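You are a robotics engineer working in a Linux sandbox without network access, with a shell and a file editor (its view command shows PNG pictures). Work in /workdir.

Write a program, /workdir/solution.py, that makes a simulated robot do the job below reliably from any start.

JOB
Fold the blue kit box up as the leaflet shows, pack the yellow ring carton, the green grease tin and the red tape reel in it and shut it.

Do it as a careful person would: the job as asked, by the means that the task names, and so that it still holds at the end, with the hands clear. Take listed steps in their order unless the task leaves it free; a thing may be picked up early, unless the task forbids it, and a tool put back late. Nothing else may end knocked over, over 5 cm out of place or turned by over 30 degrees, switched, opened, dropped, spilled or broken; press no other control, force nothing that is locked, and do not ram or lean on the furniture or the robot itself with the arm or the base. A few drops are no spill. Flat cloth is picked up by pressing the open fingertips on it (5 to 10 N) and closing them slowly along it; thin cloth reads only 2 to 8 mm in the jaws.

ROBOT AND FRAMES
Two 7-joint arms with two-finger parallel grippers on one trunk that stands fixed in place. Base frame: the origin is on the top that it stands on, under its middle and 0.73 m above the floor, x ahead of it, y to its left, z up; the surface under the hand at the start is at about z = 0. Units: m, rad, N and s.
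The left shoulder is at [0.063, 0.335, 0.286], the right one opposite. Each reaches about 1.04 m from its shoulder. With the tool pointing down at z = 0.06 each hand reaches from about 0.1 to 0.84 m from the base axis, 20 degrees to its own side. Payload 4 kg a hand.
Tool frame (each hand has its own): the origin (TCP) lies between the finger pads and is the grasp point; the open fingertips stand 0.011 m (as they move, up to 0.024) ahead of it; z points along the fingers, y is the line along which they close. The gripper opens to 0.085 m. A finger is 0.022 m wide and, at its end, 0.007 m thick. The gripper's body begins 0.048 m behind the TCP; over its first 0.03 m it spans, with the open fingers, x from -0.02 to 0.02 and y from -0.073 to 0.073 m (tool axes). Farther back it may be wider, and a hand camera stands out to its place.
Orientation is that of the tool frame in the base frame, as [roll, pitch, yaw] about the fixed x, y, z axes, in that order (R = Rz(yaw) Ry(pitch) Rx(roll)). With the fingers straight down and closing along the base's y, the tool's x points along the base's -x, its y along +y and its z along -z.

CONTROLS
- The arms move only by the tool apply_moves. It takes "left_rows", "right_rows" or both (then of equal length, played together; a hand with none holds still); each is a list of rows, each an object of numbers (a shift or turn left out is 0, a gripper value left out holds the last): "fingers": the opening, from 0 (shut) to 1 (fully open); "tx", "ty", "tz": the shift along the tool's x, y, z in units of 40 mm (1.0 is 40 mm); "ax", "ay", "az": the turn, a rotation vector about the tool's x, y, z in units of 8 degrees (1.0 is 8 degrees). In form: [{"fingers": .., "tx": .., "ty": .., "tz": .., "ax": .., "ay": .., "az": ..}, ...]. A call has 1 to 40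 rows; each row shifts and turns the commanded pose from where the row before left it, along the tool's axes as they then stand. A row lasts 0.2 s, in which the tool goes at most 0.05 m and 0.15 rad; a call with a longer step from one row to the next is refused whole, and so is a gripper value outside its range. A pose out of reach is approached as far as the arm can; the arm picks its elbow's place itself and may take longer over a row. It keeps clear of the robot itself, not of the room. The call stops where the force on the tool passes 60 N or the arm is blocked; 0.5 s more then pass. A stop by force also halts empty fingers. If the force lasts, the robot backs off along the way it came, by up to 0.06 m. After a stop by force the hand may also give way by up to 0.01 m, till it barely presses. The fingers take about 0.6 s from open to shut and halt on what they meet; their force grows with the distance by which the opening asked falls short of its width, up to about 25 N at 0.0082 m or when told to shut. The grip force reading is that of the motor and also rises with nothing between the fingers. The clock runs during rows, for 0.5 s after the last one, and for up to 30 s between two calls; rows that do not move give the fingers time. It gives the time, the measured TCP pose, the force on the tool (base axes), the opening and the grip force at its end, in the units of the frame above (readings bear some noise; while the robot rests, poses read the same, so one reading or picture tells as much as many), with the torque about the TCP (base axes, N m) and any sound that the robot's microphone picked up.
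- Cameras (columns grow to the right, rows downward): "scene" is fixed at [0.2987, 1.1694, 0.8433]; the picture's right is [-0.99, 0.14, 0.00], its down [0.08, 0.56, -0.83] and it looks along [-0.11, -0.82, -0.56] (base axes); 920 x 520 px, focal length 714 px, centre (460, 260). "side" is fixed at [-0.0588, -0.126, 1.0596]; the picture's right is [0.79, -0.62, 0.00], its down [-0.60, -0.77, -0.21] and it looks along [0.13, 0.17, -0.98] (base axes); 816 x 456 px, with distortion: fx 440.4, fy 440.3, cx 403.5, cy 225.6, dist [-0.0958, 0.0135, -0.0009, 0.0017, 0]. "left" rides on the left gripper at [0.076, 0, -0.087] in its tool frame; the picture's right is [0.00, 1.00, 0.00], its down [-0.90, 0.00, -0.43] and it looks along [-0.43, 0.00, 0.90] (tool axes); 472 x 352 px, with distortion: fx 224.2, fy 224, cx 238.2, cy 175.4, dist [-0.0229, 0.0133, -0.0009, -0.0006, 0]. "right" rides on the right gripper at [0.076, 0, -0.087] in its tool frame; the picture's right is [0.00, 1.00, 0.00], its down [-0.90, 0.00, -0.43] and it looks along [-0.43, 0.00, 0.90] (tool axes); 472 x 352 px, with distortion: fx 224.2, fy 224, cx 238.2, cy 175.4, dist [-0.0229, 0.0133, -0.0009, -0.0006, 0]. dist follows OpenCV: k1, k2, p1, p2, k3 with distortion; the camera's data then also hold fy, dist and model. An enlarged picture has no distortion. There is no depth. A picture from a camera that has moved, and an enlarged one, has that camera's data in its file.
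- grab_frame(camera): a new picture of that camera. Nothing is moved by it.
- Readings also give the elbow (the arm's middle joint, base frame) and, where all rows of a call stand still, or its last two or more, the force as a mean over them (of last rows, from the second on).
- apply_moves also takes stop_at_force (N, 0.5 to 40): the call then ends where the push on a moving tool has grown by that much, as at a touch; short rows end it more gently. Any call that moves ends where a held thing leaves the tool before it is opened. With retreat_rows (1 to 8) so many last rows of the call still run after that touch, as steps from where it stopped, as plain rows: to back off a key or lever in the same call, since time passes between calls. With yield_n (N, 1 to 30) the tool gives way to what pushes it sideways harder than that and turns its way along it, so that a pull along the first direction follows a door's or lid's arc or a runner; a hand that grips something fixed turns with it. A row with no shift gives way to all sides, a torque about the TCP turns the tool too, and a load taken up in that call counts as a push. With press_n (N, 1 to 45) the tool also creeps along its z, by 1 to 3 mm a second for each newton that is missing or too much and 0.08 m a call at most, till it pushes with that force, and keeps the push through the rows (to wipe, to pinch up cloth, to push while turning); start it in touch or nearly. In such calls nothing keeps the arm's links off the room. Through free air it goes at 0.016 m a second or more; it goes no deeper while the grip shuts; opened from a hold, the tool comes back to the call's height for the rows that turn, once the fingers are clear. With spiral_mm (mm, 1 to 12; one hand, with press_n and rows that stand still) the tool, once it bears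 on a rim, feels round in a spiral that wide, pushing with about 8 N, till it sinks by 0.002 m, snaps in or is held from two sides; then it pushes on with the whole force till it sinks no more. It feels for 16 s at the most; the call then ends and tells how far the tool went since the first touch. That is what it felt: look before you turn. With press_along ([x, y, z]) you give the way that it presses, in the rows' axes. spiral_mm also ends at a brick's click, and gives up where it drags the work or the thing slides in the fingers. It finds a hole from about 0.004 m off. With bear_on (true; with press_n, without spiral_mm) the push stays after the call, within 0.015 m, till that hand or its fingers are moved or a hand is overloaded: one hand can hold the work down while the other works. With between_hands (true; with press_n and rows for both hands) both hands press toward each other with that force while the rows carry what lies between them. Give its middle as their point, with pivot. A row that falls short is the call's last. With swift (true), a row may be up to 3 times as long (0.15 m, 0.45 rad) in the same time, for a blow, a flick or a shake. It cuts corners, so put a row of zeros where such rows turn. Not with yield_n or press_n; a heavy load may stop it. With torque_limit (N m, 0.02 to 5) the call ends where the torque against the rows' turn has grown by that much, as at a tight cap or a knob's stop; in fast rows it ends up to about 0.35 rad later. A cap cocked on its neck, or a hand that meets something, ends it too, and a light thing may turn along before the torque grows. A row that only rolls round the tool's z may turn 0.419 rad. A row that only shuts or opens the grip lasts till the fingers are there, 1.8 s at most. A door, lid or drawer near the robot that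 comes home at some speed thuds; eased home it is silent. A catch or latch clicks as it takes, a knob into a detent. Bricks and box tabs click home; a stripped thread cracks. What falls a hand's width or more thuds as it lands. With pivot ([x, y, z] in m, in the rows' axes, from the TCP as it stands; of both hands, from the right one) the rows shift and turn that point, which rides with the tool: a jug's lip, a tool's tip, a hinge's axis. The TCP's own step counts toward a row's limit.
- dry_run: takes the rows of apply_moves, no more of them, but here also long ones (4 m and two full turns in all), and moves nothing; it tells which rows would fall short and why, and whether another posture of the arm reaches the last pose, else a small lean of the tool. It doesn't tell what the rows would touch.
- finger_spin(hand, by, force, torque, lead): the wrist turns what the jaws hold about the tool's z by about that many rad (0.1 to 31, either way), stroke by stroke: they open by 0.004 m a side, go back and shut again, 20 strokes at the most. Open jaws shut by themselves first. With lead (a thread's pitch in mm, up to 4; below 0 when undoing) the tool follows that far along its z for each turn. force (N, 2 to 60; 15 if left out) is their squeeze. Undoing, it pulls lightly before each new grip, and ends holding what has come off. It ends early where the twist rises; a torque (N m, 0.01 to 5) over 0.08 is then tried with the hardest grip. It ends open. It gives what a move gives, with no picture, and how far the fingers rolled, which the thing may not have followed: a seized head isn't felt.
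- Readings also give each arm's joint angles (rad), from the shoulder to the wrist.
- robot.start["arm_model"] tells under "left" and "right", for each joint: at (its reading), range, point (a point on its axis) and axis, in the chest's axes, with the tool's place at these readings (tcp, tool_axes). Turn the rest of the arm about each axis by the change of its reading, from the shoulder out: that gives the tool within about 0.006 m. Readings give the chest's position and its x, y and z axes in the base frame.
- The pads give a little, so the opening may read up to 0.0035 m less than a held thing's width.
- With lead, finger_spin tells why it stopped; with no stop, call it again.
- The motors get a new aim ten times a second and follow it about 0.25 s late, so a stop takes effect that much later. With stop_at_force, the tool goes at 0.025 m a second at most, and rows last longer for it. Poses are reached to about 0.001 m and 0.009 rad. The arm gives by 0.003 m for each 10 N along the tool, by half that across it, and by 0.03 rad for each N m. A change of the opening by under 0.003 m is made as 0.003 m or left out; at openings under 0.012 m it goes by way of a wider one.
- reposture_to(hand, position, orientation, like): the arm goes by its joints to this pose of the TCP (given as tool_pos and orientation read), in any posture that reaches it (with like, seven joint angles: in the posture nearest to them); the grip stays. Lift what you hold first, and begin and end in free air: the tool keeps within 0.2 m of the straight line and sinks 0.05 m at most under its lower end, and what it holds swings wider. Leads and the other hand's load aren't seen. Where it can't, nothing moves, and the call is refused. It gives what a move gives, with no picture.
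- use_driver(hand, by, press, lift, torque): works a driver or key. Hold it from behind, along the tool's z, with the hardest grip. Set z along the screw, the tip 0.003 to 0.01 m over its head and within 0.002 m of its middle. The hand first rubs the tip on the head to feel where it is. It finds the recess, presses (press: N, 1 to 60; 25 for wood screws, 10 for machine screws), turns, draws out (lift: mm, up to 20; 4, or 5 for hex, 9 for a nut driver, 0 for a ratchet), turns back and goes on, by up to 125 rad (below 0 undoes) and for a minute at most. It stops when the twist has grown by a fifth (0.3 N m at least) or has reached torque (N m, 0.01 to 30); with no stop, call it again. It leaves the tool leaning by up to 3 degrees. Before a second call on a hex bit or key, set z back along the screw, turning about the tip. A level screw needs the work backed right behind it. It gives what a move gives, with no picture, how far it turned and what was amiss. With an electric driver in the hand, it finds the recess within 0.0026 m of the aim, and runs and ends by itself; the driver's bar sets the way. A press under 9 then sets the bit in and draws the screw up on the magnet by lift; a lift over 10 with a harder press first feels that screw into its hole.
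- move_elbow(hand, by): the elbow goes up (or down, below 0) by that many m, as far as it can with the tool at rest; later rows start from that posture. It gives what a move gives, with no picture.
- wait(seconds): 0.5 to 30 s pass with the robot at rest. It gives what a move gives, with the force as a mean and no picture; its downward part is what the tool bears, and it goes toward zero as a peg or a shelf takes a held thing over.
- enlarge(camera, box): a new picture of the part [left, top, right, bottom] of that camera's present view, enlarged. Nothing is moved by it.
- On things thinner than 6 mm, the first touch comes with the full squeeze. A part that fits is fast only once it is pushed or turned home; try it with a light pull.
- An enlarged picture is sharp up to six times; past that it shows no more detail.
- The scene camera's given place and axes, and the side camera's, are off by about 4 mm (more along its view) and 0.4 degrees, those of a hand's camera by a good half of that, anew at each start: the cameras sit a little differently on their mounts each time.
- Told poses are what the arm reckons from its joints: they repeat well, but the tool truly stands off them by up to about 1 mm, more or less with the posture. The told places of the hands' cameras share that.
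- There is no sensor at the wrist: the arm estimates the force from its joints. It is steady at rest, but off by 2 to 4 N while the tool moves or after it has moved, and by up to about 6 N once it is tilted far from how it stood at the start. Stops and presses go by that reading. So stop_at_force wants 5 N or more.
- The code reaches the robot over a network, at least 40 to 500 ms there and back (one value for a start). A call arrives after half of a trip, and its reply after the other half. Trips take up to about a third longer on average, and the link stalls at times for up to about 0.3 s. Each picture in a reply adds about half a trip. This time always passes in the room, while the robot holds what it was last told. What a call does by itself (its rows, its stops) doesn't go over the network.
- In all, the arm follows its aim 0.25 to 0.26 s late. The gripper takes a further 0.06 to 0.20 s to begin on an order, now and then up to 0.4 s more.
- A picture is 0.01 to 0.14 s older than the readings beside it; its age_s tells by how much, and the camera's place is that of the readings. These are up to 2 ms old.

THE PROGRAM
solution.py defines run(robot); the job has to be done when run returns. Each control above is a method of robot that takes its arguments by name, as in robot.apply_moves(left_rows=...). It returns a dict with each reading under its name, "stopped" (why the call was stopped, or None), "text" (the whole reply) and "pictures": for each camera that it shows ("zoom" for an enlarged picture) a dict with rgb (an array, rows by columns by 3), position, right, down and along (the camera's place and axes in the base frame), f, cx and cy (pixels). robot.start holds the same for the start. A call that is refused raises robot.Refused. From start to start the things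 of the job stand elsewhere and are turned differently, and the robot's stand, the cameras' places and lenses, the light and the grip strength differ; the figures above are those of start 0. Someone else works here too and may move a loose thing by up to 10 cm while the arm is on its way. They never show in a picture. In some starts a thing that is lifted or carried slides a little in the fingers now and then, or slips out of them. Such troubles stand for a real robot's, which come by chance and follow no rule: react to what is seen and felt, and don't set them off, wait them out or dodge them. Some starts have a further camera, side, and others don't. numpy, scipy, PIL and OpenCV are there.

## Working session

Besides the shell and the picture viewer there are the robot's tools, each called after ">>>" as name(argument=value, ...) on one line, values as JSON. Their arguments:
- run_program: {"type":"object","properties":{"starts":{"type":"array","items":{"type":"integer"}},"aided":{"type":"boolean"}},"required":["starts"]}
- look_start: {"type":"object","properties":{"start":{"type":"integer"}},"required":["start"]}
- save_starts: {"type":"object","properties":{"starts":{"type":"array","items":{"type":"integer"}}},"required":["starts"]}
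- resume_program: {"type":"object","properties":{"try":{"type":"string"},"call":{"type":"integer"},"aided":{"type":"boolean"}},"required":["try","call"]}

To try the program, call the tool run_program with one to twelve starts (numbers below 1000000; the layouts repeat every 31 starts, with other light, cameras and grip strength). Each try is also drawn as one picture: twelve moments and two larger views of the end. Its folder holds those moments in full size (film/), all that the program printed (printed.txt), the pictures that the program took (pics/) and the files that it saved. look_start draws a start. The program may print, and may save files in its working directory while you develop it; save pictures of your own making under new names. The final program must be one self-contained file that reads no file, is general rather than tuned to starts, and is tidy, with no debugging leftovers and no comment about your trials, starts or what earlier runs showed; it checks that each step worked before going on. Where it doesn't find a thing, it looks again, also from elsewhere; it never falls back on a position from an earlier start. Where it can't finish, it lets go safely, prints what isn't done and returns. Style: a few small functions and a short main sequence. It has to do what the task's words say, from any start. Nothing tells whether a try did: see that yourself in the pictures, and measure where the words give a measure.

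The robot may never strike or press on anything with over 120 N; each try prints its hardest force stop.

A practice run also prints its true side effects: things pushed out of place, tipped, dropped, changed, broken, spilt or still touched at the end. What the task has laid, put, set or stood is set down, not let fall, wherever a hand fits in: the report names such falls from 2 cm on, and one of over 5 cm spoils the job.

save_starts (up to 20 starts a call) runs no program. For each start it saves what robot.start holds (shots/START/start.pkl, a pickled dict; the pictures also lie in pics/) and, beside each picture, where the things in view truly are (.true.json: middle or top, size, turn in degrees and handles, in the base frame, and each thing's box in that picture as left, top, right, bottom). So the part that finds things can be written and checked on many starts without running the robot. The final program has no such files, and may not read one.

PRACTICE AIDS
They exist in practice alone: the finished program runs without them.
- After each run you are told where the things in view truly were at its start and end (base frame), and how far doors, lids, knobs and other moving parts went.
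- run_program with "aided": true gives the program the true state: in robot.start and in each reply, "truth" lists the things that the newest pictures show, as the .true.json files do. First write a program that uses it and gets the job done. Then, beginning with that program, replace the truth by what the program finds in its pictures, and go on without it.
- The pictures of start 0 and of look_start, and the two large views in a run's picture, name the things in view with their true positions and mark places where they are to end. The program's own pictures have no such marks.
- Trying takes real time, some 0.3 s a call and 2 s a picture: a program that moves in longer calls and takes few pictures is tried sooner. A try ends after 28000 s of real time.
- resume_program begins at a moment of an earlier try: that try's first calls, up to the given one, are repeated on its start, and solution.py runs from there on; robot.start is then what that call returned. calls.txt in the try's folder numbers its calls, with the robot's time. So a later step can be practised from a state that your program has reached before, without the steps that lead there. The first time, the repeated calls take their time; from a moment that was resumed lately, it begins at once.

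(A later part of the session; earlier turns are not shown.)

View /workdir/v/a.png

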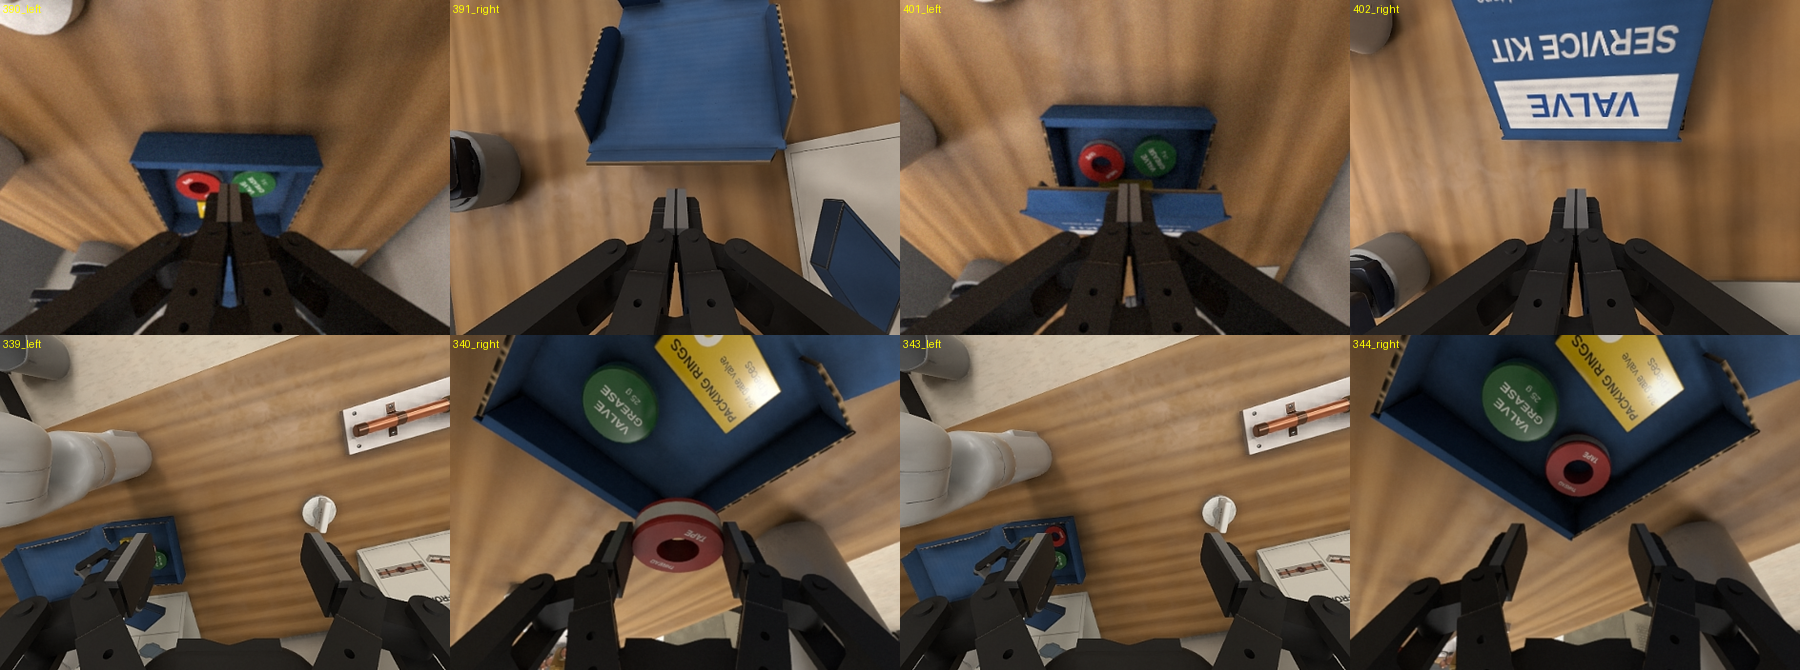

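>>> resume_program(try="110_start117", call=340, aided=true)

```text
start 117: the program crashed; ended at 893 s after 0 calls; force stops 0; side effects: none; picture: runs/111_start117/film.png
truly, at the start (base frame, m): blue kit box middle [0.149, -0.158, 0.002], turned 164.0 degrees; yellow ring carton middle [-0.005, 0.222, 0.009], turned 54.0 degrees; blue kit box inside top [0.148, -0.16, 0.003], turned 164.0 degrees; red tape reel middle [0.292, -0.361, 0.009], turned -136.0 degrees; leaflet middle [0.471, -0.248, 0.133], turned -91.0 degrees; blue kit box left front ear middle [0.273, -0.087, 0.002], turned to 0.0 degrees (shut 90.0, open 0.0); blue kit box inner wall middle [0.188, -0.017, 0.002], turned to 0.0 degrees (shut 90.0, open 0.0); blue kit box wall top middle [0.182, -0.039, 0.002], turned to 0.0 degrees (shut 90.0, open 0.0); blue kit box left side middle [0.246, -0.185, 0.002], turned to 0.0 degrees (shut 90.0, open 0.0); blue kit box front wall middle [0.176, -0.061, 0.002], turned to -0.0 degrees (shut 90.0, open 0.0); blue kit box left lid wing middle [0.183, -0.375, 0.002], turned to 0.0 degrees (shut 90.0, open 0.0); blue kit box left back ear middle [0.219, -0.282, 0.002], turned to 0.0 degrees (shut 90.0, open 0.0); blue kit box right front ear middle [0.079, -0.032, 0.002], turned to 0.0 degrees (shut 90.0, open 0.0)
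truly, at the end (base frame, m): blue kit box middle [0.325, 0.226, 0.002], turned 170.0 degrees; yellow ring carton middle [0.316, 0.188, 0.012], turned 169.0 degrees; blue kit box inside top [0.324, 0.225, 0.003], turned 170.0 degrees; green grease tin middle [0.36, 0.244, 0.012], turned 113.0 degrees; red tape reel middle [0.297, 0.244, 0.012], turned -148.0 degrees; blue kit box wall top middle [0.338, 0.304, 0.04], turned to 92.1 degrees (shut 90.0, open 0.0); blue kit box inner wall middle [0.337, 0.3, 0.021], turned to 86.8 degrees (shut 90.0, open 0.0); blue kit box front wall middle [0.339, 0.307, 0.021], turned to 89.2 degrees (shut 90.0, open 0.0); blue kit box right front ear middle [0.281, 0.313, 0.021], turned to 89.5 degrees (shut 90.0, open 0.0); blue kit box left front ear middle [0.394, 0.294, 0.021], turned to 89.5 degrees (shut 90.0, open 0.0); blue kit box lid flap middle [0.28, -0.033, 0.093], turned to 46.2 degrees (shut 90.0, open 0.0); blue kit box right side middle [0.244, 0.24, 0.021], turned to 89.9 degrees (shut 90.0, open 0.0); blue kit box left side middle [0.405, 0.213, 0.021], turned to 90.0 degrees (shut 90.0, open 0.0); blue kit box left lid wing middle [0.37, 0.032, 0.062], turned to 90.1 degrees (shut 90.0, open 0.0); blue kit box lid middle [0.293, 0.041, 0.048], turned to -0.5 degrees (shut 90.0, open 0.0); blue kit box right back ear middle [0.253, 0.159, 0.021], turned to 89.0 degrees (shut 90.0, open 0.0)
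truly, parts that move: blue kit box left front ear turns from 90 (shut) to 0 (open) degrees: 0 at the start, -41.9 to 90.1 on the way, 89.5 at the end; blue kit box inner wall turns from 90 (shut) to 0 (open) degrees: 0 at the start, 0 to 100.7 on the way, 86.8 at the end; blue kit box wall top turns from 90 (shut) to 0 (open) degrees: 0 at the start, 0 to 92.3 on the way, 92.1 at the end; blue kit box left side turns from 90 (shut) to 0 (open) degrees: 0 at the start, 0 to 148.2 on the way, 90 at the end; blue kit box front wall turns from 90 (shut) to 0 (open) degrees: -0 at the start, -0 to 90.7 on the way, 89.2 at the end; blue kit box left lid wing turns from 90 (shut) to 0 (open) degrees: 0 at the start, 0 to 164.5 on the way, 90.1 at the end; blue kit box left back ear turns from 90 (shut) to 0 (open) degrees: 0 at the start, -42 to 91.4 on the way, 90.7 at the end; blue kit box right front ear turns from 90 (shut) to 0 (open) degrees: 0 at the start, -41.4 to 90 on the way, 89.5 at the end
Traceback (most recent call last):
  File "solution.py", line 2175, in run
    world = restore(tap); G = globals(); G['World'] = lambda r: world; G['survey'] = lambda w: None
  File "solution.py", line 2164, in restore
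    raise Exception('no state')
Exception: no state
```

```bash
cd /workdir; wc -l src/*.py; cat src/a_geom.py
```

```text
  326 src/a_geom.py
  410 src/b_vision.py
  493 src/c_motion.py
  445 src/d_jobs.py
   25 src/dev.py
  331 src/e_main.py
 2030 total
"""Fold the blue kit box, pack the carton, the tin and the reel in it and shut it.

Lengths are in mm and angles in degrees, except where the robot is spoken to.
Poses are 4 x 4 matrices, and most functions take whole arrays of them.
"""
import re
from collections import Counter, namedtuple
from contextlib import suppress
from functools import cached_property, partial
from types import SimpleNamespace

import cv2
import numpy as np
from scipy import ndimage
from scipy.optimize import least_squares
from scipy.spatial.transform import Rotation

X, Y, Z = range(3)
LEFT, RIGHT = 1, -1
HANDS = {LEFT: "left", RIGHT: "right"}
RNG = np.random.default_rng(0)


class Trouble(Exception):
    """A step did not go as planned."""


# ---------------------------------------------------------------- geometry

def sin(angle):
    return np.sin(np.radians(angle))


def cos(angle):
    return np.cos(np.radians(angle))


def bearing(x, y):
    return np.degrees(np.arctan2(y, x))


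def wrap(angle):
    return (angle + 180) % 360 - 180


def length(vectors):
    return np.sqrt(np.einsum("...i,...i", vectors, vectors))


def shift(x=0.0, y=0.0, z=0.0):
    pose = np.tile(np.eye(4), np.broadcast(x, y, z).shape + (1, 1))
    pose[..., 0, 3], pose[..., 1, 3], pose[..., 2, 3] = x, y, z
    return pose


def turn(axis, angle):
    i, j = (axis + 1) % 3, (axis + 2) % 3
    pose = np.tile(np.eye(4), np.shape(angle) + (1, 1))
    pose[..., i, i] = pose[..., j, j] = cos(angle)
    pose[..., j, i], pose[..., i, j] = sin(angle), -sin(angle)
    return pose


def place(x, y, yaw):
    return shift(x, y) @ turn(Z, yaw)


def spot_of(pose):
    """The x, y and yaw of a pose."""
    return pose[0, 3], pose[1, 3], bearing(pose[0, 0], pose[1, 0])


def inverse(pose):
    return np.linalg.inv(pose)


def apply(pose, points):
    return points @ pose[..., :3, :3].swapaxes(-1, -2) + pose[..., None, :3, 3]


def aim(yaw, lean_x=0.0, lean_y=0.0):
    """Fingers down and hand camera toward yaw, the wrist leaning toward +x and +y."""
    return turn(X, -lean_y) @ turn(Y, lean_x) @ turn(Z, yaw) @ turn(X, 180)


def search(cost, ranges, islands=16, rounds=18, size=24, guess=None, enough=-np.inf):
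    """Minimise cost by cross-entropy searches run side by side, dropping the poor ones.

    ranges maps each name to (low, high) or to a list of choices. cost is given all
    candidates at once, as columns under those names. Returns the best and its cost.
    """
    names = list(ranges)
    chosen = np.array([isinstance(ranges[name], list) for name in names])
    low, high = np.array([(min(ranges[name]), max(ranges[name])) for name in names], float).T
    mean = RNG.uniform(low, high, (islands, len(names)))
    for i, name in enumerate(names):
        if chosen[i]:
            mean[:, i] = RNG.permutation(np.resize(RNG.permutation(ranges[name]), islands))
        if guess and name in guess:
            mean[:max(1, islands // 4), i] = guess[name]
    spread = np.tile(np.where(chosen, 0, (high - low) / 4), (islands, 1))
    best = mean
    for step in range(rounds):
        trials = mean[:, None] + spread[:, None] * RNG.normal(size=(len(mean), size, len(names)))
        trials = np.clip(trials, low, high)
        trials[:, 0], trials[:, 1] = best, mean
        columns = trials.reshape(-1, len(names)).T[..., None]
        costs = cost(SimpleNamespace(**dict(zip(names, columns)))).reshape(-1, size)
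        elite = np.take_along_axis(trials, costs.argsort(1)[:, :size // 5, None], 1)
        spread = 0.55 * spread + 0.5 * np.sqrt(((elite - mean[:, None]) ** 2).mean(1))
        keep = costs.min(1).argsort()[:max(2, len(mean) // 2) if step % 4 == 3 else None]
        best, mean, spread = elite[keep, 0], elite[keep].mean(1), spread[keep]
        if costs.min() <= enough:
            break
    return SimpleNamespace(**dict(zip(names, best[0]))), costs.min()


def one(choice):
    """A result of search in the form in which its cost takes candidates."""
    return SimpleNamespace(**{name: np.full((1, 1), value) for name, value in vars(choice).items()})


# ---------------------------------------------------------------- the arms

UPPER_ARM, FOREARM, WRIST_TO_TOOL = 421, 314, 310
OPEN, PAD_HALF_WIDTH, PAD_THICKNESS = 85, 11, 7
HAND_CAMERA = shift(76, 0, -87) @ turn(Y, -25.5) @ turn(Z, 90)
FINGER_BALLS = 8
PALM_BALLS = [(0, 0, -95, 40), (80, 0, -92, 21), (50, 0, -108, 16), (-46, 0, -100, 26),
              (0, 0, -140, 46), (55, 20, -160, 28), (55, -20, -160, 28), (0, 0, -195, 46)]
HAND_BALLS = FINGER_BALLS + 2 + len(PALM_BALLS)


def tip(width):
    """How far the fingertips stand ahead of the tool's origin at this opening."""
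    return np.sqrt(57.5 ** 2 - (37 - (OPEN - width) / 2) ** 2) - 33


def shoulder(side):
    return shift(60, 330 * side, 286)


def joints(tool, side):
    """Joints 1, 2 and 4 to 7 that put the tool there with the elbow straight up."""
    wrist = tool[..., :3, 3] - WRIST_TO_TOOL * tool[..., :3, 2] - shoulder(side)[..., :3, 3]
    span = np.clip(length(wrist), 150, UPPER_ARM + FOREARM - 1)
    bend = np.arccos((span ** 2 - UPPER_ARM ** 2 - FOREARM ** 2) / (2 * UPPER_ARM * FOREARM))
    azimuth = bearing(wrist[..., 0], wrist[..., 1])
    stoop = (bearing(wrist[..., 2], length(wrist[..., :2]))
             - bearing(UPPER_ARM + FOREARM * np.cos(bend), FOREARM * np.sin(bend)))
    hand = turn(Y, -stoop - np.degrees(bend)) @ turn(Z, -azimuth) @ tool
    return np.stack([azimuth, stoop, np.degrees(bend), bearing(hand[..., 0, 2], hand[..., 1, 2]),
                     bearing(hand[..., 2, 2], length(hand[..., :2, 2])),
                     bearing(hand[..., 2, 0], -hand[..., 2, 1])], -1)


def tool_pose(angles, side):
    azimuth, stoop, bend, twist, nod, roll = np.moveaxis(angles, -1, 0)
    return (shoulder(side) @ turn(Z, azimuth) @ turn(Y, stoop) @ shift(z=UPPER_ARM)
            @ turn(Y, bend) @ shift(z=FOREARM) @ turn(Z, twist) @ turn(Y, nod)
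            @ turn(Z, roll + 180) @ shift(z=WRIST_TO_TOOL))


def elbow_place(angles, side):
    azimuth, stoop = angles[..., 0], angles[..., 1]
    way = np.stack([sin(stoop) * cos(azimuth), sin(stoop) * sin(azimuth), cos(stoop)], -1)
    return shoulder(side)[..., :3, 3] + UPPER_ARM * way


def joint_slack(tool, side, angles):
    """How far, about in mm, the arm is from its limits and from a straight wrist."""
    span = length(tool[..., :3, 3] - WRIST_TO_TOOL * tool[..., :3, 2] - shoulder(side)[..., :3, 3])
    azimuth, _, _, twist, nod, roll = np.moveaxis(angles, -1, 0)
    return np.min([span - 265, 710 - span, 160 - abs(azimuth), 2 * (110 - nod), 155 - abs(roll),
                   150 * (sin(nod) * (cos(twist) + 0.5 * abs(sin(twist))) - 0.2)], 0)


def hand_balls(width):
    """Balls (x, y, z, radius) that cover a hand, in its tool frame; fingers first."""
    end, face = tip(width), width / 2
    finger = [(-6.5, face + 3.5, end - 4.5, 5), (6.5, face + 3.5, end - 4.5, 5),
              (0, face + 4, end - 21, 11), (0, face + 14, end - 46, 18)]
    knuckle = (0, 43 + 0.07 * width, -64 - 0.2 * width, 24)
    return np.array([(x, y * half, z, radius) for x, y, z, radius in finger + [knuckle]
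                     for half in (1, -1)] + PALM_BALLS)


def arm_balls(tool, width, side, angles):
    """Middles and radii of balls that cover hand and arm, for a row of poses and openings."""
    hand = np.array([hand_balls(w) for w in np.broadcast_to(width, tool.shape[-3])])
    top, elbow = shoulder(side)[..., :3, 3], elbow_place(angles, side)
    wrist = tool[..., :3, 3] - WRIST_TO_TOOL * tool[..., :3, 2]
    limbs = ([wrist + 55 * tool[..., :3, 2]] + [wrist + s * (elbow - wrist) for s in (0, .25, .5, .75)]
             + [elbow + s * (top - elbow) for s in (0, .2, .4, .58)])
    middles = np.concatenate([apply(tool, hand[..., :3]), np.stack(limbs, -2)], -2)
    radii = np.r_[hand[0, :, 3], 52, 66, 54, 56, 64, 80, 66, 60, 56]
    return middles.astype(np.float32), radii.astype(np.float32)


def gap_between(first, second):
    """The least gap between two sets of balls."""
    (a, a_radii), (b, b_radii) = first, second
    squares = (a * a).sum(-1)[..., None] + (b * b).sum(-1)[..., None, :] - 2 * a @ b.swapaxes(-1, -2)
    return (np.sqrt(np.maximum(squares, 0)) - (a_radii[:, None] + b_radii)).min((-1, -2))


# ---------------------------------------------------------------- the box and what goes in it

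CARD, WALL_HEIGHT, ITEM_HEIGHT = 3, 42, 18
Panel = namedtuple("Panel", "parent hinge outline")
Block = namedtuple("Block", "into half rounding")


def blank():
    """The flat blank: x across it, y toward the lid. A hinge is (x, y, outward direction)."""
    def mirrored(half):
        return half + [(-x, y) for x, y in half[::-1]]

    panels = {
        "base": Panel(None, None, mirrored([(81.5, -81.6), (81.5, 81.7)])),
        "front wall": Panel("base", (0, -81.6, -90), mirrored([(83, -120.6), (83, -81.6)])),
        "wall top": Panel("front wall", (0, -120.6, -90), mirrored([(79, -127.5), (79, -120.6)])),
        "inner wall": Panel("wall top", (0, -127.5, -90), mirrored([(76, -163.5), (79, -127.5)])),
        "back wall": Panel("base", (0, 81.7, 90), mirrored([(83, 81.7), (83, 120.5)])),
        "lid": Panel("back wall", (0, 120.5, 90), mirrored([(77, 120.5), (77, 273.6)])),
        "lid flap": Panel("lid", (0, 273.6, 90), mirrored([(72, 273.6), (60, 304)]))}
    for name, s in (("left", -1), ("right", 1)):
        side = name + " side"
        for part, parent, (x, y, outward), outline in (
                (" side", "base", (81.5, 0, 90 - 90 * s),
                 [(81.5, -78.3), (120.5, -78.3), (120.5, 78.3), (81.5, 78.3)]),
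                (" front ear", side, (102, -78.3, -90),
                 [(84.5, -127.5), (108, -127.5), (119, -108), (119, -78.3), (84.5, -78.3)]),
                (" back ear", side, (102, 78.3, 90),
                 [(84.5, 78.3), (119, 78.3), (119, 105), (108, 124), (84.5, 124)]),
                (" lid wing", "lid", (77, 208, 90 - 90 * s),
                 [(77, 127), (83, 128), (89, 131.5), (97, 140.5), (103, 150.5), (107.5, 162),
                  (107.5, 255), (77, 266)])):
            panels[name + part] = Panel(parent, (s * x, y, outward),
                                        [(s * u, v) for u, v in outline[::s]])
    return panels


PANELS = blank()
HINGES = list(PANELS)[1:]
SIDES = ["left side", "right side"]
EARS = [name for name in HINGES if name.endswith("ear")]
WINGS = [name for name in HINGES if name.endswith("wing")]
ROLLED = ["front wall", "wall top", "inner wall"]
BOUNDS = {name: np.c_[(np.min(panel.outline, 0), np.max(panel.outline, 0)), (0, CARD)]
          for name, panel in PANELS.items()}
INSIDE = np.array([(-68, -61), (68, 64.5)])
Item = namedtuple("Item", "colour length width round")
ITEMS = {"ring carton": Item("yellow", 70, 42, False), "grease tin": Item("green", 50, 50, True),
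         "tape reel": Item("red", 54, 54, True)}


def carried_by(names):
    """These panels and all that hang on them."""
    children = [name for name in HINGES if PANELS[name].parent in names]
    return [*names, *carried_by(children)] if children else list(names)


def folded(angles):
    """For each panel, the move from the flat blank to its place at these hinge angles."""
    poses = {"base": shift()}
    for name in HINGES:
        hinge = shift(z=CARD / 2) @ place(*PANELS[name].hinge)
        poses[name] = poses[PANELS[name].parent] @ hinge @ turn(Y, -angles[name]) @ inverse(hinge)
    return poses


def border(outline, step):
    """Points along a closed outline, and the outline's direction at each."""
    points, ways = [], []
    for a, b in zip(np.array(outline, float), np.roll(outline, -1, 0)):
        count = int(np.ceil(length(b - a) / step))
        points += [a + (b - a) * (i + 0.5) / count for i in range(count)]
        ways += [(b - a) / length(b - a)] * count
    return np.array(points), np.array(ways)


def lifted(points, z):
    return np.c_[points, np.full(len(points), z)]


def box_points(angles, step, panels=PANELS):
    """Points along the edges of the panels, in the box's frame."""
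    return np.vstack([apply(pose, lifted(np.vstack([border(PANELS[name].outline, step)[0],
                                                    PANELS[name].outline]), CARD / 2))
                      for name, pose in folded(angles).items() if name in panels])


def standing(angles, but=()):
    """The panels that stand off the table, as blocks in the box's frame."""
    return [Block(shift(*-BOUNDS[name].mean(0)) @ inverse(pose), np.ptp(BOUNDS[name], axis=0) / 2, 0)
            for name, pose in folded(angles).items() if name not in but
            and apply(pose, lifted(PANELS[name].outline, 0))[:, 2].max() > 8]


def item_block(name, pose):
    item = ITEMS[name]
    rounding = item.round * item.width / 2
    return Block(inverse(pose @ shift(z=ITEM_HEIGHT / 2)),
                 np.array([item.length / 2 - rounding, item.width / 2 - rounding, ITEM_HEIGHT / 2]), rounding)


def gap_to_blocks(middles, radii, blocks):
    """The least gap between each set of balls and the blocks."""
    points = middles.reshape(-1, 3).T.astype(np.float32)
    gap = np.full(points.shape[1], 999, np.float32)
    for into, half, rounding in blocks:
        into = into.astype(np.float32)
        x, y, z = abs(into[:3, :3] @ points + into[:3, 3:]) - half[:, None].astype(np.float32)
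        flat = np.hypot(np.maximum(x, 0), np.maximum(y, 0)) + np.minimum(np.maximum(x, y), 0) - rounding
        gap = np.minimum(gap, np.where(z > 0, np.hypot(np.maximum(flat, 0), z), flat))
    return (gap.reshape(middles.shape[:-1]) - radii).min(-1)


def item_rim(name, z=0.0):
    item = ITEMS[name]
    if item.round:
        ways = np.arange(0, 360, 15)
        return lifted(np.c_[cos(ways), sin(ways)] * item.width / 2, z)
    corners = np.array([(1, 1), (-1, 1), (-1, -1), (1, -1)]) * (item.length, item.width) / 2
    return lifted(np.r_[corners, border(corners, 20)[0]], z)
```

```bash
cd /workdir; cat src/b_vision.py
```

```text
# ---------------------------------------------------------------- pictures

class Picture:
    """An undistorted picture, sorted by colour, with the place of its camera."""

    def __init__(self, camera, data, mount, robot_balls):
        self.camera, self.robot_balls = camera, robot_balls
        self.told = shift(*np.multiply(data["position"], 1000))
        axes = np.transpose([data["right"], data["down"], data["along"]])
        self.told[:3, :3] = Rotation.from_matrix(axes).as_matrix()
        self.pose = self.told @ mount
        self.focal = np.array([data["f"], data.get("fy", data["f"])])
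        self.centre = np.array([data["cx"], data["cy"]]) - 0.5
        lens = np.eye(3)
        lens[:2, :2], lens[:2, 2] = np.diag(self.focal), self.centre
        rgb = cv2.undistort(np.ascontiguousarray(data["rgb"]), lens,
                            np.array(data.get("dist", np.zeros(5)), float)).astype(np.float32)
        self.size, self.rgb = np.array(rgb.shape[1::-1]), cv2.GaussianBlur(rgb, (0, 0), 0.8)
        self.sort_colours()

    def sort_colours(self):
        """The wood of the table serves as the white balance."""
        logs = np.log(self.rgb + 8)
        red, blue = logs[..., 0] - logs[..., 1], logs[..., 2] - logs[..., 1]
        wood = (red - blue > 0.5) & (abs(red + 0.7 * blue) < 0.3)
        cast = 0.07, -0.11
        if wood.mean() > 0.05:
            wood &= red - blue > np.median((red - blue)[wood])
            cast = np.median(red[wood]) - 0.255, np.median(blue[wood]) + 0.37
        red, blue = red - cast[0], blue - cast[1]
        warmth, tint, lit = red - blue, red + 0.69 * blue, logs.max(-1) > 4
        self.colours = {"blue": warmth < -0.42,
                        "wood": (warmth > 0.28) & (abs(tint) < 0.12) & lit,
                        "surely wood": (warmth > 0.45) & (abs(tint) < 0.12) & lit,
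                        "yellow": (tint < -0.13) & (red > -0.1) & (blue < -0.22) & lit,
                        "green": (red < -0.2) & (blue < 0.05),
                        "red": (red > 0.35) & (tint > 0.28) & lit,
                        "glare": (logs.min(-1) > 5) & (warmth < 0.25)}
        self.coolness = -warmth

    @property
    def eye(self):
        return self.pose[:3, 3]

    def project(self, points, pose=None):
        """Pixels of points; those behind the camera land far outside the picture."""
        local = apply(inverse(self.pose if pose is None else pose), points)
        return local[..., :2] / np.maximum(local[..., 2:], 1e-3) * self.focal + self.centre

    def rays(self, pixels):
        rays = lifted((pixels - self.centre) / self.focal, 1) @ self.pose[:3, :3].T
        return rays / length(rays)[:, None]

    def holds(self, pixels, margin=0):
        return ((pixels >= margin) & (pixels <= self.size - 1 - margin)).all(-1)

    def read(self, image, pixels, order=0):
        return ndimage.map_coordinates(image.astype(np.float32, copy=False),
                                       np.moveaxis(pixels[..., ::-1], -1, 0), order=order)

    def hidden(self, points):
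        """Whether the robot stands between the camera and each point."""
        middles, radii = self.robot_balls
        middles, points = middles - self.eye, points - self.eye
        rays = points / length(points)[:, None]
        along = rays @ middles.T
        covered = (middles ** 2).sum(-1) - along ** 2 < (radii + 1) ** 2
        linkage = (self.camera in HANDS.values()) & (rays @ self.pose[:3, :3] @ (0, 1, -0.33) > 0)
        return linkage | (covered & (along > 0) & (length(middles) > radii + 5)
                          & (along < length(points)[:, None])).any(-1)

    @cached_property
    def votes(self):
        """Rays that miss the robot, each with a vote for (1) or against (-1) blue card."""
        pixels = grid((2, 2), self.size - 2, 2.5).reshape(-1, 3)[:, :2]
        pixels = pixels[~self.hidden(self.eye + 600 * self.rays(pixels))]
        return self.rays(pixels), np.clip(4 * self.read(self.coolness, pixels, 1) - 1, -1, 1)


def from_above(pictures, colour, points):
    """Whether any picture shows this colour at each of the points."""
    return np.any([picture.read(picture.colours[colour], picture.project(points))
                   for picture in pictures], 0)


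def grid(low, high, step):
    ticks = [np.arange(a, b, step) for a, b in zip(low, high)]
    return np.stack(np.meshgrid(*ticks, [0.0], indexing="ij"), -1)[..., 0, :]


# ---------------------------------------------------------------- finding the box

Fit = namedtuple("Fit", "values share hits misses")


def prisms():
    """Each panel, and each tab, as (panel, outline, bounding planes, which faces are blue)."""
    shapes = [(name, panel.outline) for name, panel in PANELS.items()]
    shapes += [("inner wall", [(x, -166.5), (x + 34, -166.5), (x + 34, -163.5), (x, -163.5)])
               for x in (-62, 28)]
    for name, outline in shapes:
        middles, ways = border(outline, 1000)
        normals = ways[:, ::-1] * (1, -1)
        planes = np.r_[np.c_[lifted(normals, 0), -(normals * middles).sum(1)],
                       [(0, 0, -1, 0), (0, 0, 1, -CARD)]]
        joined = [any(cv2.pointPolygonTest(np.float32(other), tuple(point), False) > 0
                      for _, other in shapes) for point in middles + 0.5 * normals]
        yield name, outline, planes, np.array(joined + [True, True])


PRISMS = list(prisms())


def cast_rays(origin, rays, poses, behind=(np.inf, False)):
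    """How far each ray goes until it meets one of the panels in poses, and whether it is blue there."""
    depth, blue = (np.full(len(rays), value) for value in behind)
    rays = np.ascontiguousarray(rays.T, np.float32)
    for name, _, planes, blue_faces in PRISMS:
        if name in poses:
            planes = planes @ inverse(poses[name])
            rate = np.float32(planes[:, :3]) @ rays + np.float32(1e-12)
            reach = np.float32(-planes[:, :3] @ origin - planes[:, 3])[:, None] / rate
            entry = np.where(rate < 0, reach, 0)
            first = entry.max(0)
            hit = first < np.minimum(np.where(rate > 0, reach, np.inf).min(0), depth)
            depth[hit], blue[hit] = first[hit], blue_faces[entry[:, hit].argmax(0)]
    return depth, blue


def edge_marks():
    """Points on the edges of both faces of the flat blank: panel, point and direction."""
    marks = [(list(PANELS).index(name), *point, z, *way, 0) for name, outline, _, _ in PRISMS
             for point, way in zip(*border(outline, 5)) for z in (0, CARD)]
    marks = np.array(marks)
    return marks[:, 0].astype(int), marks[:, 1:4], marks[:, 4:]


MARK_PANEL, MARK_POINT, MARK_WAY = edge_marks()


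def box_state(values):
    """Panel poses in the room from x, y, yaw and the hinge angles."""
    values = np.moveaxis(values, -1, 0)
    return {name: place(*values[:3]) @ pose
            for name, pose in folded(dict(zip(HINGES, values[3:]))).items()}


def marks_at(poses, marks, ahead=0):
    stack = np.stack(list(poses.values()), -3)[..., MARK_PANEL[marks], :, :]
    return apply(stack, (MARK_POINT + ahead * MARK_WAY)[marks, None])[..., 0, :]


def blue_borders(picture, poses):
    """The marks at which blue should end in the picture: index, pixel and outward normal."""
    marks = np.arange(len(MARK_PANEL))
    points = marks_at(poses, marks)
    marks = marks[picture.holds(picture.project(points), 5) & ~picture.hidden(points)]
    pixels, eye = picture.project(points[marks]), picture.eye
    normals = (picture.project(marks_at(poses, marks, 1)) - pixels)[:, ::-1] * (1, -1)
    normals /= length(normals)[:, None] + 1e-9
    depths, blue = zip(*(cast_rays(eye, picture.rays(pixels + s * normals), poses) for s in (-.2, .2, -2, 2)))
    seen = ((blue[0] != blue[1]) & (blue[0] == blue[2]) & (blue[1] == blue[3])
            & (np.minimum(*depths[:2]) > length(points[marks] - eye) - 4))
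    return marks[seen], pixels[seen], (normals * np.where(blue[0], 1, -1)[:, None])[seen]


def border_offsets(picture, pixels, normals, reach):
    """How many pixels farther out the blue really ends; NaN where it doesn't within reach."""
    def along(image, steps):
        return picture.read(image, pixels[:, None] + steps[..., None] * normals[:, None], 1)

    steps = np.arange(-reach - 1, reach + 1.1, 0.5)
    blue = along(picture.coolness, steps) > 0.25
    ends = np.where(blue[:, :-1] & ~blue[:, 1:], steps[1:], 99)
    steps = np.take_along_axis(ends, abs(ends).argmin(1)[:, None], 1) + np.arange(-2.5, 2.6, 0.5)
    change = sum(np.diff(along(picture.rgb[..., channel], steps)) ** 2 for channel in (0, 2)) + 1e-6
    offsets = np.average(steps[:, 1:] - 0.25, 1, change)
    return np.where(abs(offsets) < reach, offsets, np.nan)


def agreement(pictures, values):
    """For each expected bit of border: its panel, and whether the pictures show it there."""
    poses, panels, found = box_state(values), [], []
    for picture in pictures:
        marks, pixels, normals = blue_borders(picture, poses)
        panels.append(MARK_PANEL[marks])
        found.append(np.isfinite(border_offsets(picture, pixels, normals, 2.5)))
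    return np.concatenate(panels), np.concatenate(found)


def mount_pose(values):
    x, y, z, a, b, c = np.moveaxis(values, -1, 0)
    return shift(x, y, z) @ turn(X, a) @ turn(Y, b) @ turn(Z, c)


def fit_borders(pictures, values, doubt, cameras=()):
    """Fit the box's values, each within its doubt, and the mounts of the named cameras."""
    count = len(values)
    prior = np.r_[values, np.zeros(6 * len(cameras))]
    doubt = np.r_[doubt, [2.5, 2.5, 2.5, 0.3, 0.3, 0.3] * len(cameras)]
    values = prior.copy()
    for reach in (9, 7, 5, 3, 2, 2):
        nudged = values + 0.01 * np.r_[np.zeros((1, len(values))), np.eye(len(values))]
        poses = box_state(nudged[:, :count])
        matrix, vector = np.diag(doubt ** -2.0), (prior - values) / doubt ** 2
        for picture in pictures:
            eyes = picture.pose[None]
            if picture.camera in cameras:
                at = count + 6 * cameras.index(picture.camera)
                eyes = picture.told @ mount_pose(nudged[:, at:at + 6])
                picture.pose = eyes[0]
            marks, pixels, normals = blue_borders(picture, {name: p[0] for name, p in poses.items()})
            offsets = border_offsets(picture, pixels, normals, reach)
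            slopes = ((picture.project(marks_at(poses, marks), eyes)[1:] - pixels) * normals).sum(-1) / 0.01
            weights = np.nan_to_num(0.5 / (1 + (3 * offsets / reach) ** 2))
            matrix += (slopes * weights) @ slopes.T
            vector += slopes @ (weights * np.nan_to_num(offsets))
        values += np.linalg.solve(matrix, vector)
    return values[:count], dict(zip(cameras, mount_pose(values[count:].reshape(-1, 6))))


def rough_place(pictures, values, reach, twist):
    """The place, within reach and twist of values, at which the box covers most blue."""
    faces = []
    for name, pose in folded(dict(zip(HINGES, values[3:]))).items():
        points = grid(BOUNDS[name][0, :2] + 4, BOUNDS[name][1, :2], 22).reshape(-1, 3)
        faces.append(apply(pose, points + (0, 0, CARD)))
    faces = np.vstack(faces)
    blues = [cv2.GaussianBlur(np.float32(p.colours["blue"]) - 1.5 * np.float32(p.colours["wood"]),
                              (0, 0), 2) for p in pictures]

    def cost(p):
        points = apply(place(p.x, p.y, p.yaw)[:, 0], faces)
        votes = sum(picture.read(blue, picture.project(points)) for picture, blue in zip(pictures, blues))
        return -np.clip(votes, -1.5, 1).mean(-1)

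    x, y, yaw = values[:3]
    best, _ = search(cost, {"x": (x - reach, x + reach), "y": (y - reach, y + reach),
                            "yaw": (yaw - twist, yaw + twist)}, islands=32, rounds=20)
    return np.r_[best.x, best.y, best.yaw, values[3:]]


def with_angles(values, angles):
    return np.r_[values[:3], list({**dict(zip(HINGES, values[3:])), **angles}.values())]


def rough_angles(pictures, values, hinges):
    """The values with the angles of these hinges at which the box covers most blue."""
    def part(angles, moving):
        poses = box_state(with_angles(values, dict(zip(hinges, angles))))
        return {name: pose for name, pose in poses.items() if (name in carried_by(hinges)) == moving}

    def cost(angles):
        poses = part(angles, True)
        return 0.4 * abs(angles - now).sum() - sum(
            picture.votes[1][cast_rays(picture.eye, picture.votes[0], poses, rest)[1]].sum()
            for picture, rest in zip(pictures, rests))

    now = np.array([values[3 + HINGES.index(name)] for name in hinges])
    rests = [cast_rays(picture.eye, picture.votes[0], part(now, False)) for picture in pictures]
    best, _ = search(lambda p: np.apply_along_axis(cost, 1, np.hstack(list(vars(p).values()))),
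                     {name: (-55 * (name in EARS), 112) for name in hinges}, islands=min(2 * len(hinges), 6),
                     rounds=10, size=15, guess=dict(zip(hinges, now)))
    return with_angles(values, vars(best))


def fit_box(pictures, values, unsure=()):
    """The box's values close to these, the share of its borders that agree, and each panel's tally."""
    doubt = [6 if name in unsure else 3 if abs(angle) > 3 else 0.3 for name, angle in zip(HINGES, values[3:])]
    values, _ = fit_borders(pictures, values, np.r_[8, 8, 3, doubt])
    panels, found = agreement(pictures, values)
    return Fit(values, found.sum() / (len(found) + 15),
               *(dict(zip(PANELS, np.bincount(panels[which], minlength=len(PANELS)))) for which in (found, ~found)))


# ---------------------------------------------------------------- finding the items

Sighting = namedtuple("Sighting", "x y yaw doubt")
COMPASS = np.c_[cos(np.arange(0, 360, 10)), sin(np.arange(0, 360, 10))]


def fit_item(picture, name, pixels):
    """The place at which the item's outline fits round these pixels, which may leave out its sides."""
    def misfit(values):
        *spot, blur = values
        top, foot = ((picture.project(apply(place(*spot), rim)) @ COMPASS.T).max(0) + blur for rim in rims)
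        return np.r_[np.clip(extent, top, np.maximum(top, foot)) - extent, 1.5 * blur] * scale

    rims = item_rim(name, ITEM_HEIGHT + 1), item_rim(name, 1)
    extent = (pixels @ COMPASS.T).max(0)
    ray = picture.rays(pixels.mean(0)[None])[0]
    distance = (picture.eye[Z] - ITEM_HEIGHT) / max(-ray[Z], 0.05)
    scale = distance / picture.focal[0]
    if not 500 < len(pixels) * scale ** 2 < 15000:
        return None
    fit = min((least_squares(misfit, [*(picture.eye + distance * ray)[:2], yaw, 0], loss="soft_l1", max_nfev=25)
               for yaw in ([0] if ITEMS[name].round else [0, 60, 120])), key=lambda f: f.cost)
    outline = apply(place(*fit.x[:3]), np.vstack(rims))
    unseen = np.mean(~picture.holds(picture.project(outline), 3) | picture.hidden(outline))
    coarseness = max(abs(fit.x[3]), 1) * scale / max(-ray[Z], 0.05)
    return Sighting(*fit.x[:3], 3 * np.abs(fit.fun).mean() + coarseness + 20 * unseen)


def sightings(pictures, name):
    """Everything of the item's colour and about its shape, surest first. Glare may whiten it."""
    found = []
    for picture in pictures:
        colour = picture.colours[ITEMS[name].colour]
        for mask in (colour, colour | picture.colours["glare"]):
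            count, labels = cv2.connectedComponents(cv2.morphologyEx(np.uint8(mask), cv2.MORPH_CLOSE, np.ones((5, 5))))
            found += [fit_item(picture, name, np.argwhere(labels == label)[:, ::-1])
                      for label in range(1, count) if colour[labels == label].sum() > 40]
    return sorted({s for s in found if s and s.doubt < 35}, key=lambda s: s.doubt)


# ---------------------------------------------------------------- the room

def signed_distance(solid, step):
    outside, inside = ndimage.distance_transform_edt(~solid), ndimage.distance_transform_edt(solid)
    return np.float32(step * np.where(solid, 0.5 - inside, outside - 0.5))


class Room:
    """The table, the walls at its back and ends, and whatever stands on it for good."""
    STEP = 10
    STAND_HEIGHT, STAND_SLOPE, CLUTTER_HEIGHT = 275, 1.96, 100

    def __init__(self, pictures, box, items):
        self.pictures, self.box = pictures, box
        self.find_table()
        self.low = np.array([-950.0, -1100.0, 0.0])
        cells = grid(self.low[:2], (950, 1100), self.STEP)
        points = apply(self.frame, cells)
        on_table = self.on_table(points)
        trunk = self.trunk_heights(points, 0)
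        bare = from_above(pictures, "wood", points) | self.under_blank(points, 15)
        bare |= self.trunk_heights(points, 25) > 0
        for item in items:
            bare |= length(points[..., :2] - item[:2]) < 60
        taken = ndimage.binary_opening(on_table & ~bare, np.ones((3, 3)))
        heights = np.maximum(self.clutter_heights(taken), trunk)
        heights[(cells[..., 0] > self.extent[1, 0]) | (cells[..., 1] < self.extent[0, 1])
                | (cells[..., 1] > self.extent[1, 1])] = 2000
        self.heights = heights
        self.space = signed_distance(np.arange(0, 800, self.STEP) < heights[..., None], self.STEP)
        self.floor = signed_distance(taken | ~on_table, self.STEP)[..., None]
        self.into = (inverse(self.frame @ shift(*self.low))[:3] / self.STEP).astype(np.float32)
        self.not_bare = points[::4, ::4][taken[::4, ::4]]

    def unknown(self, middle, reach):
        """Points of the table top, within reach of middle, that no picture has shown to be bare."""
        return self.not_bare[length(self.not_bare - middle) < reach]

    def on_table(self, points):
        points = apply(inverse(self.frame), points)[..., :2]
        return ((points > self.extent[0]) & (points < self.extent[1])).all(-1)

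    def under_blank(self, points, margin):
        x, y, _ = np.moveaxis(apply(inverse(self.box), points), -1, 0)
        return (abs(x) < np.interp(y, (-165, -128, 124, 255, 304), (76, 120, 120, 108, 60)) + margin) & (
            abs(y - 69) < 235 + margin)

    @staticmethod
    def trunk_heights(points, margin):
        """The arms' feet and the mast between them, which leans back."""
        x, y = points[..., 0], abs(points[..., 1])
        return np.select([(x < 15 + margin) & (x > -350) & (y < 28 + margin),
                          np.hypot(x - 60, y - 330) < 52 + margin,
                          (np.hypot(x, y) < 54 + margin) | (abs(x) < 88 + margin) & (y < 28 + margin)],
                         [215 - 4.2 * x, 330, 120])

    def find_table(self):
        """frame has its x across the table toward the back wall; extent is the table in it."""
        points = grid((-900, -1100), (1100, 1100), self.STEP)
        wood = ndimage.binary_opening(from_above(self.pictures, "surely wood", points), np.ones((4, 4)))
        labels, _ = ndimage.label(wood)
        wood &= np.bincount(labels.ravel())[labels] > 150
        ways = np.arange(0, 180, 0.5)
        across = points[wood][:, :2] @ np.array([cos(ways), sin(ways)])
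        way = ways[np.ptp(np.percentile(across, (0.5, 99.5), axis=0), axis=0).argmin()]
        print_on_leaflet = from_above(self.pictures, "blue", points) & ~self.under_blank(points, 30)
        offsets = apply(turn(Z, -way), points[print_on_leaflet] - self.box[:3, 3])
        self.frame = turn(Z, way + 180 * (np.sign(offsets[abs(offsets[:, 1]) < 500, 0]).sum() < 0))
        feet = apply(inverse(self.frame), np.array([shoulder(side)[:3, 3] for side in HANDS]))[:, :2]
        known = np.r_[apply(inverse(self.frame), points[wood])[:, :2], feet + (60, 150), feet - (0, 150)]
        self.extent = np.array([known.min(0), known.max(0)]) + [[-5], [5]]

    def clutter_heights(self, taken):
        """What reaches far back is a leaflet's stand, which slopes away; the rest is low."""
        runs, _ = ndimage.label(taken, [[0, 1, 0]] * 3)
        rows = np.indices(taken.shape)[0]
        behind = rows - ndimage.minimum(rows, runs, np.arange(runs.max() + 1))[runs]
        slope = np.minimum(self.STAND_SLOPE * self.STEP * (behind + 1), self.STAND_HEIGHT)
        deep = np.bincount(runs.ravel())[runs] * self.STEP > 110
        heights = taken * np.where(deep, slope, self.CLUTTER_HEIGHT)
        return ndimage.grey_dilation(heights, (1, 5))

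    def lookup(self, field, points):
        cells = self.into[:, :3] @ points.reshape(-1, 3).T.astype(np.float32) + self.into[:, 3:] + 0.5
        index = np.ravel_multi_index(cells.astype(int), field.shape, mode="clip")
        return field.ravel()[index].reshape(points.shape[:-1])

    def gap(self, points):
        return self.lookup(self.space, points)

    def floor_gap(self, points):
        """How far inside the bare table top each point lies, seen from above."""
        return self.lookup(self.floor, points)
```

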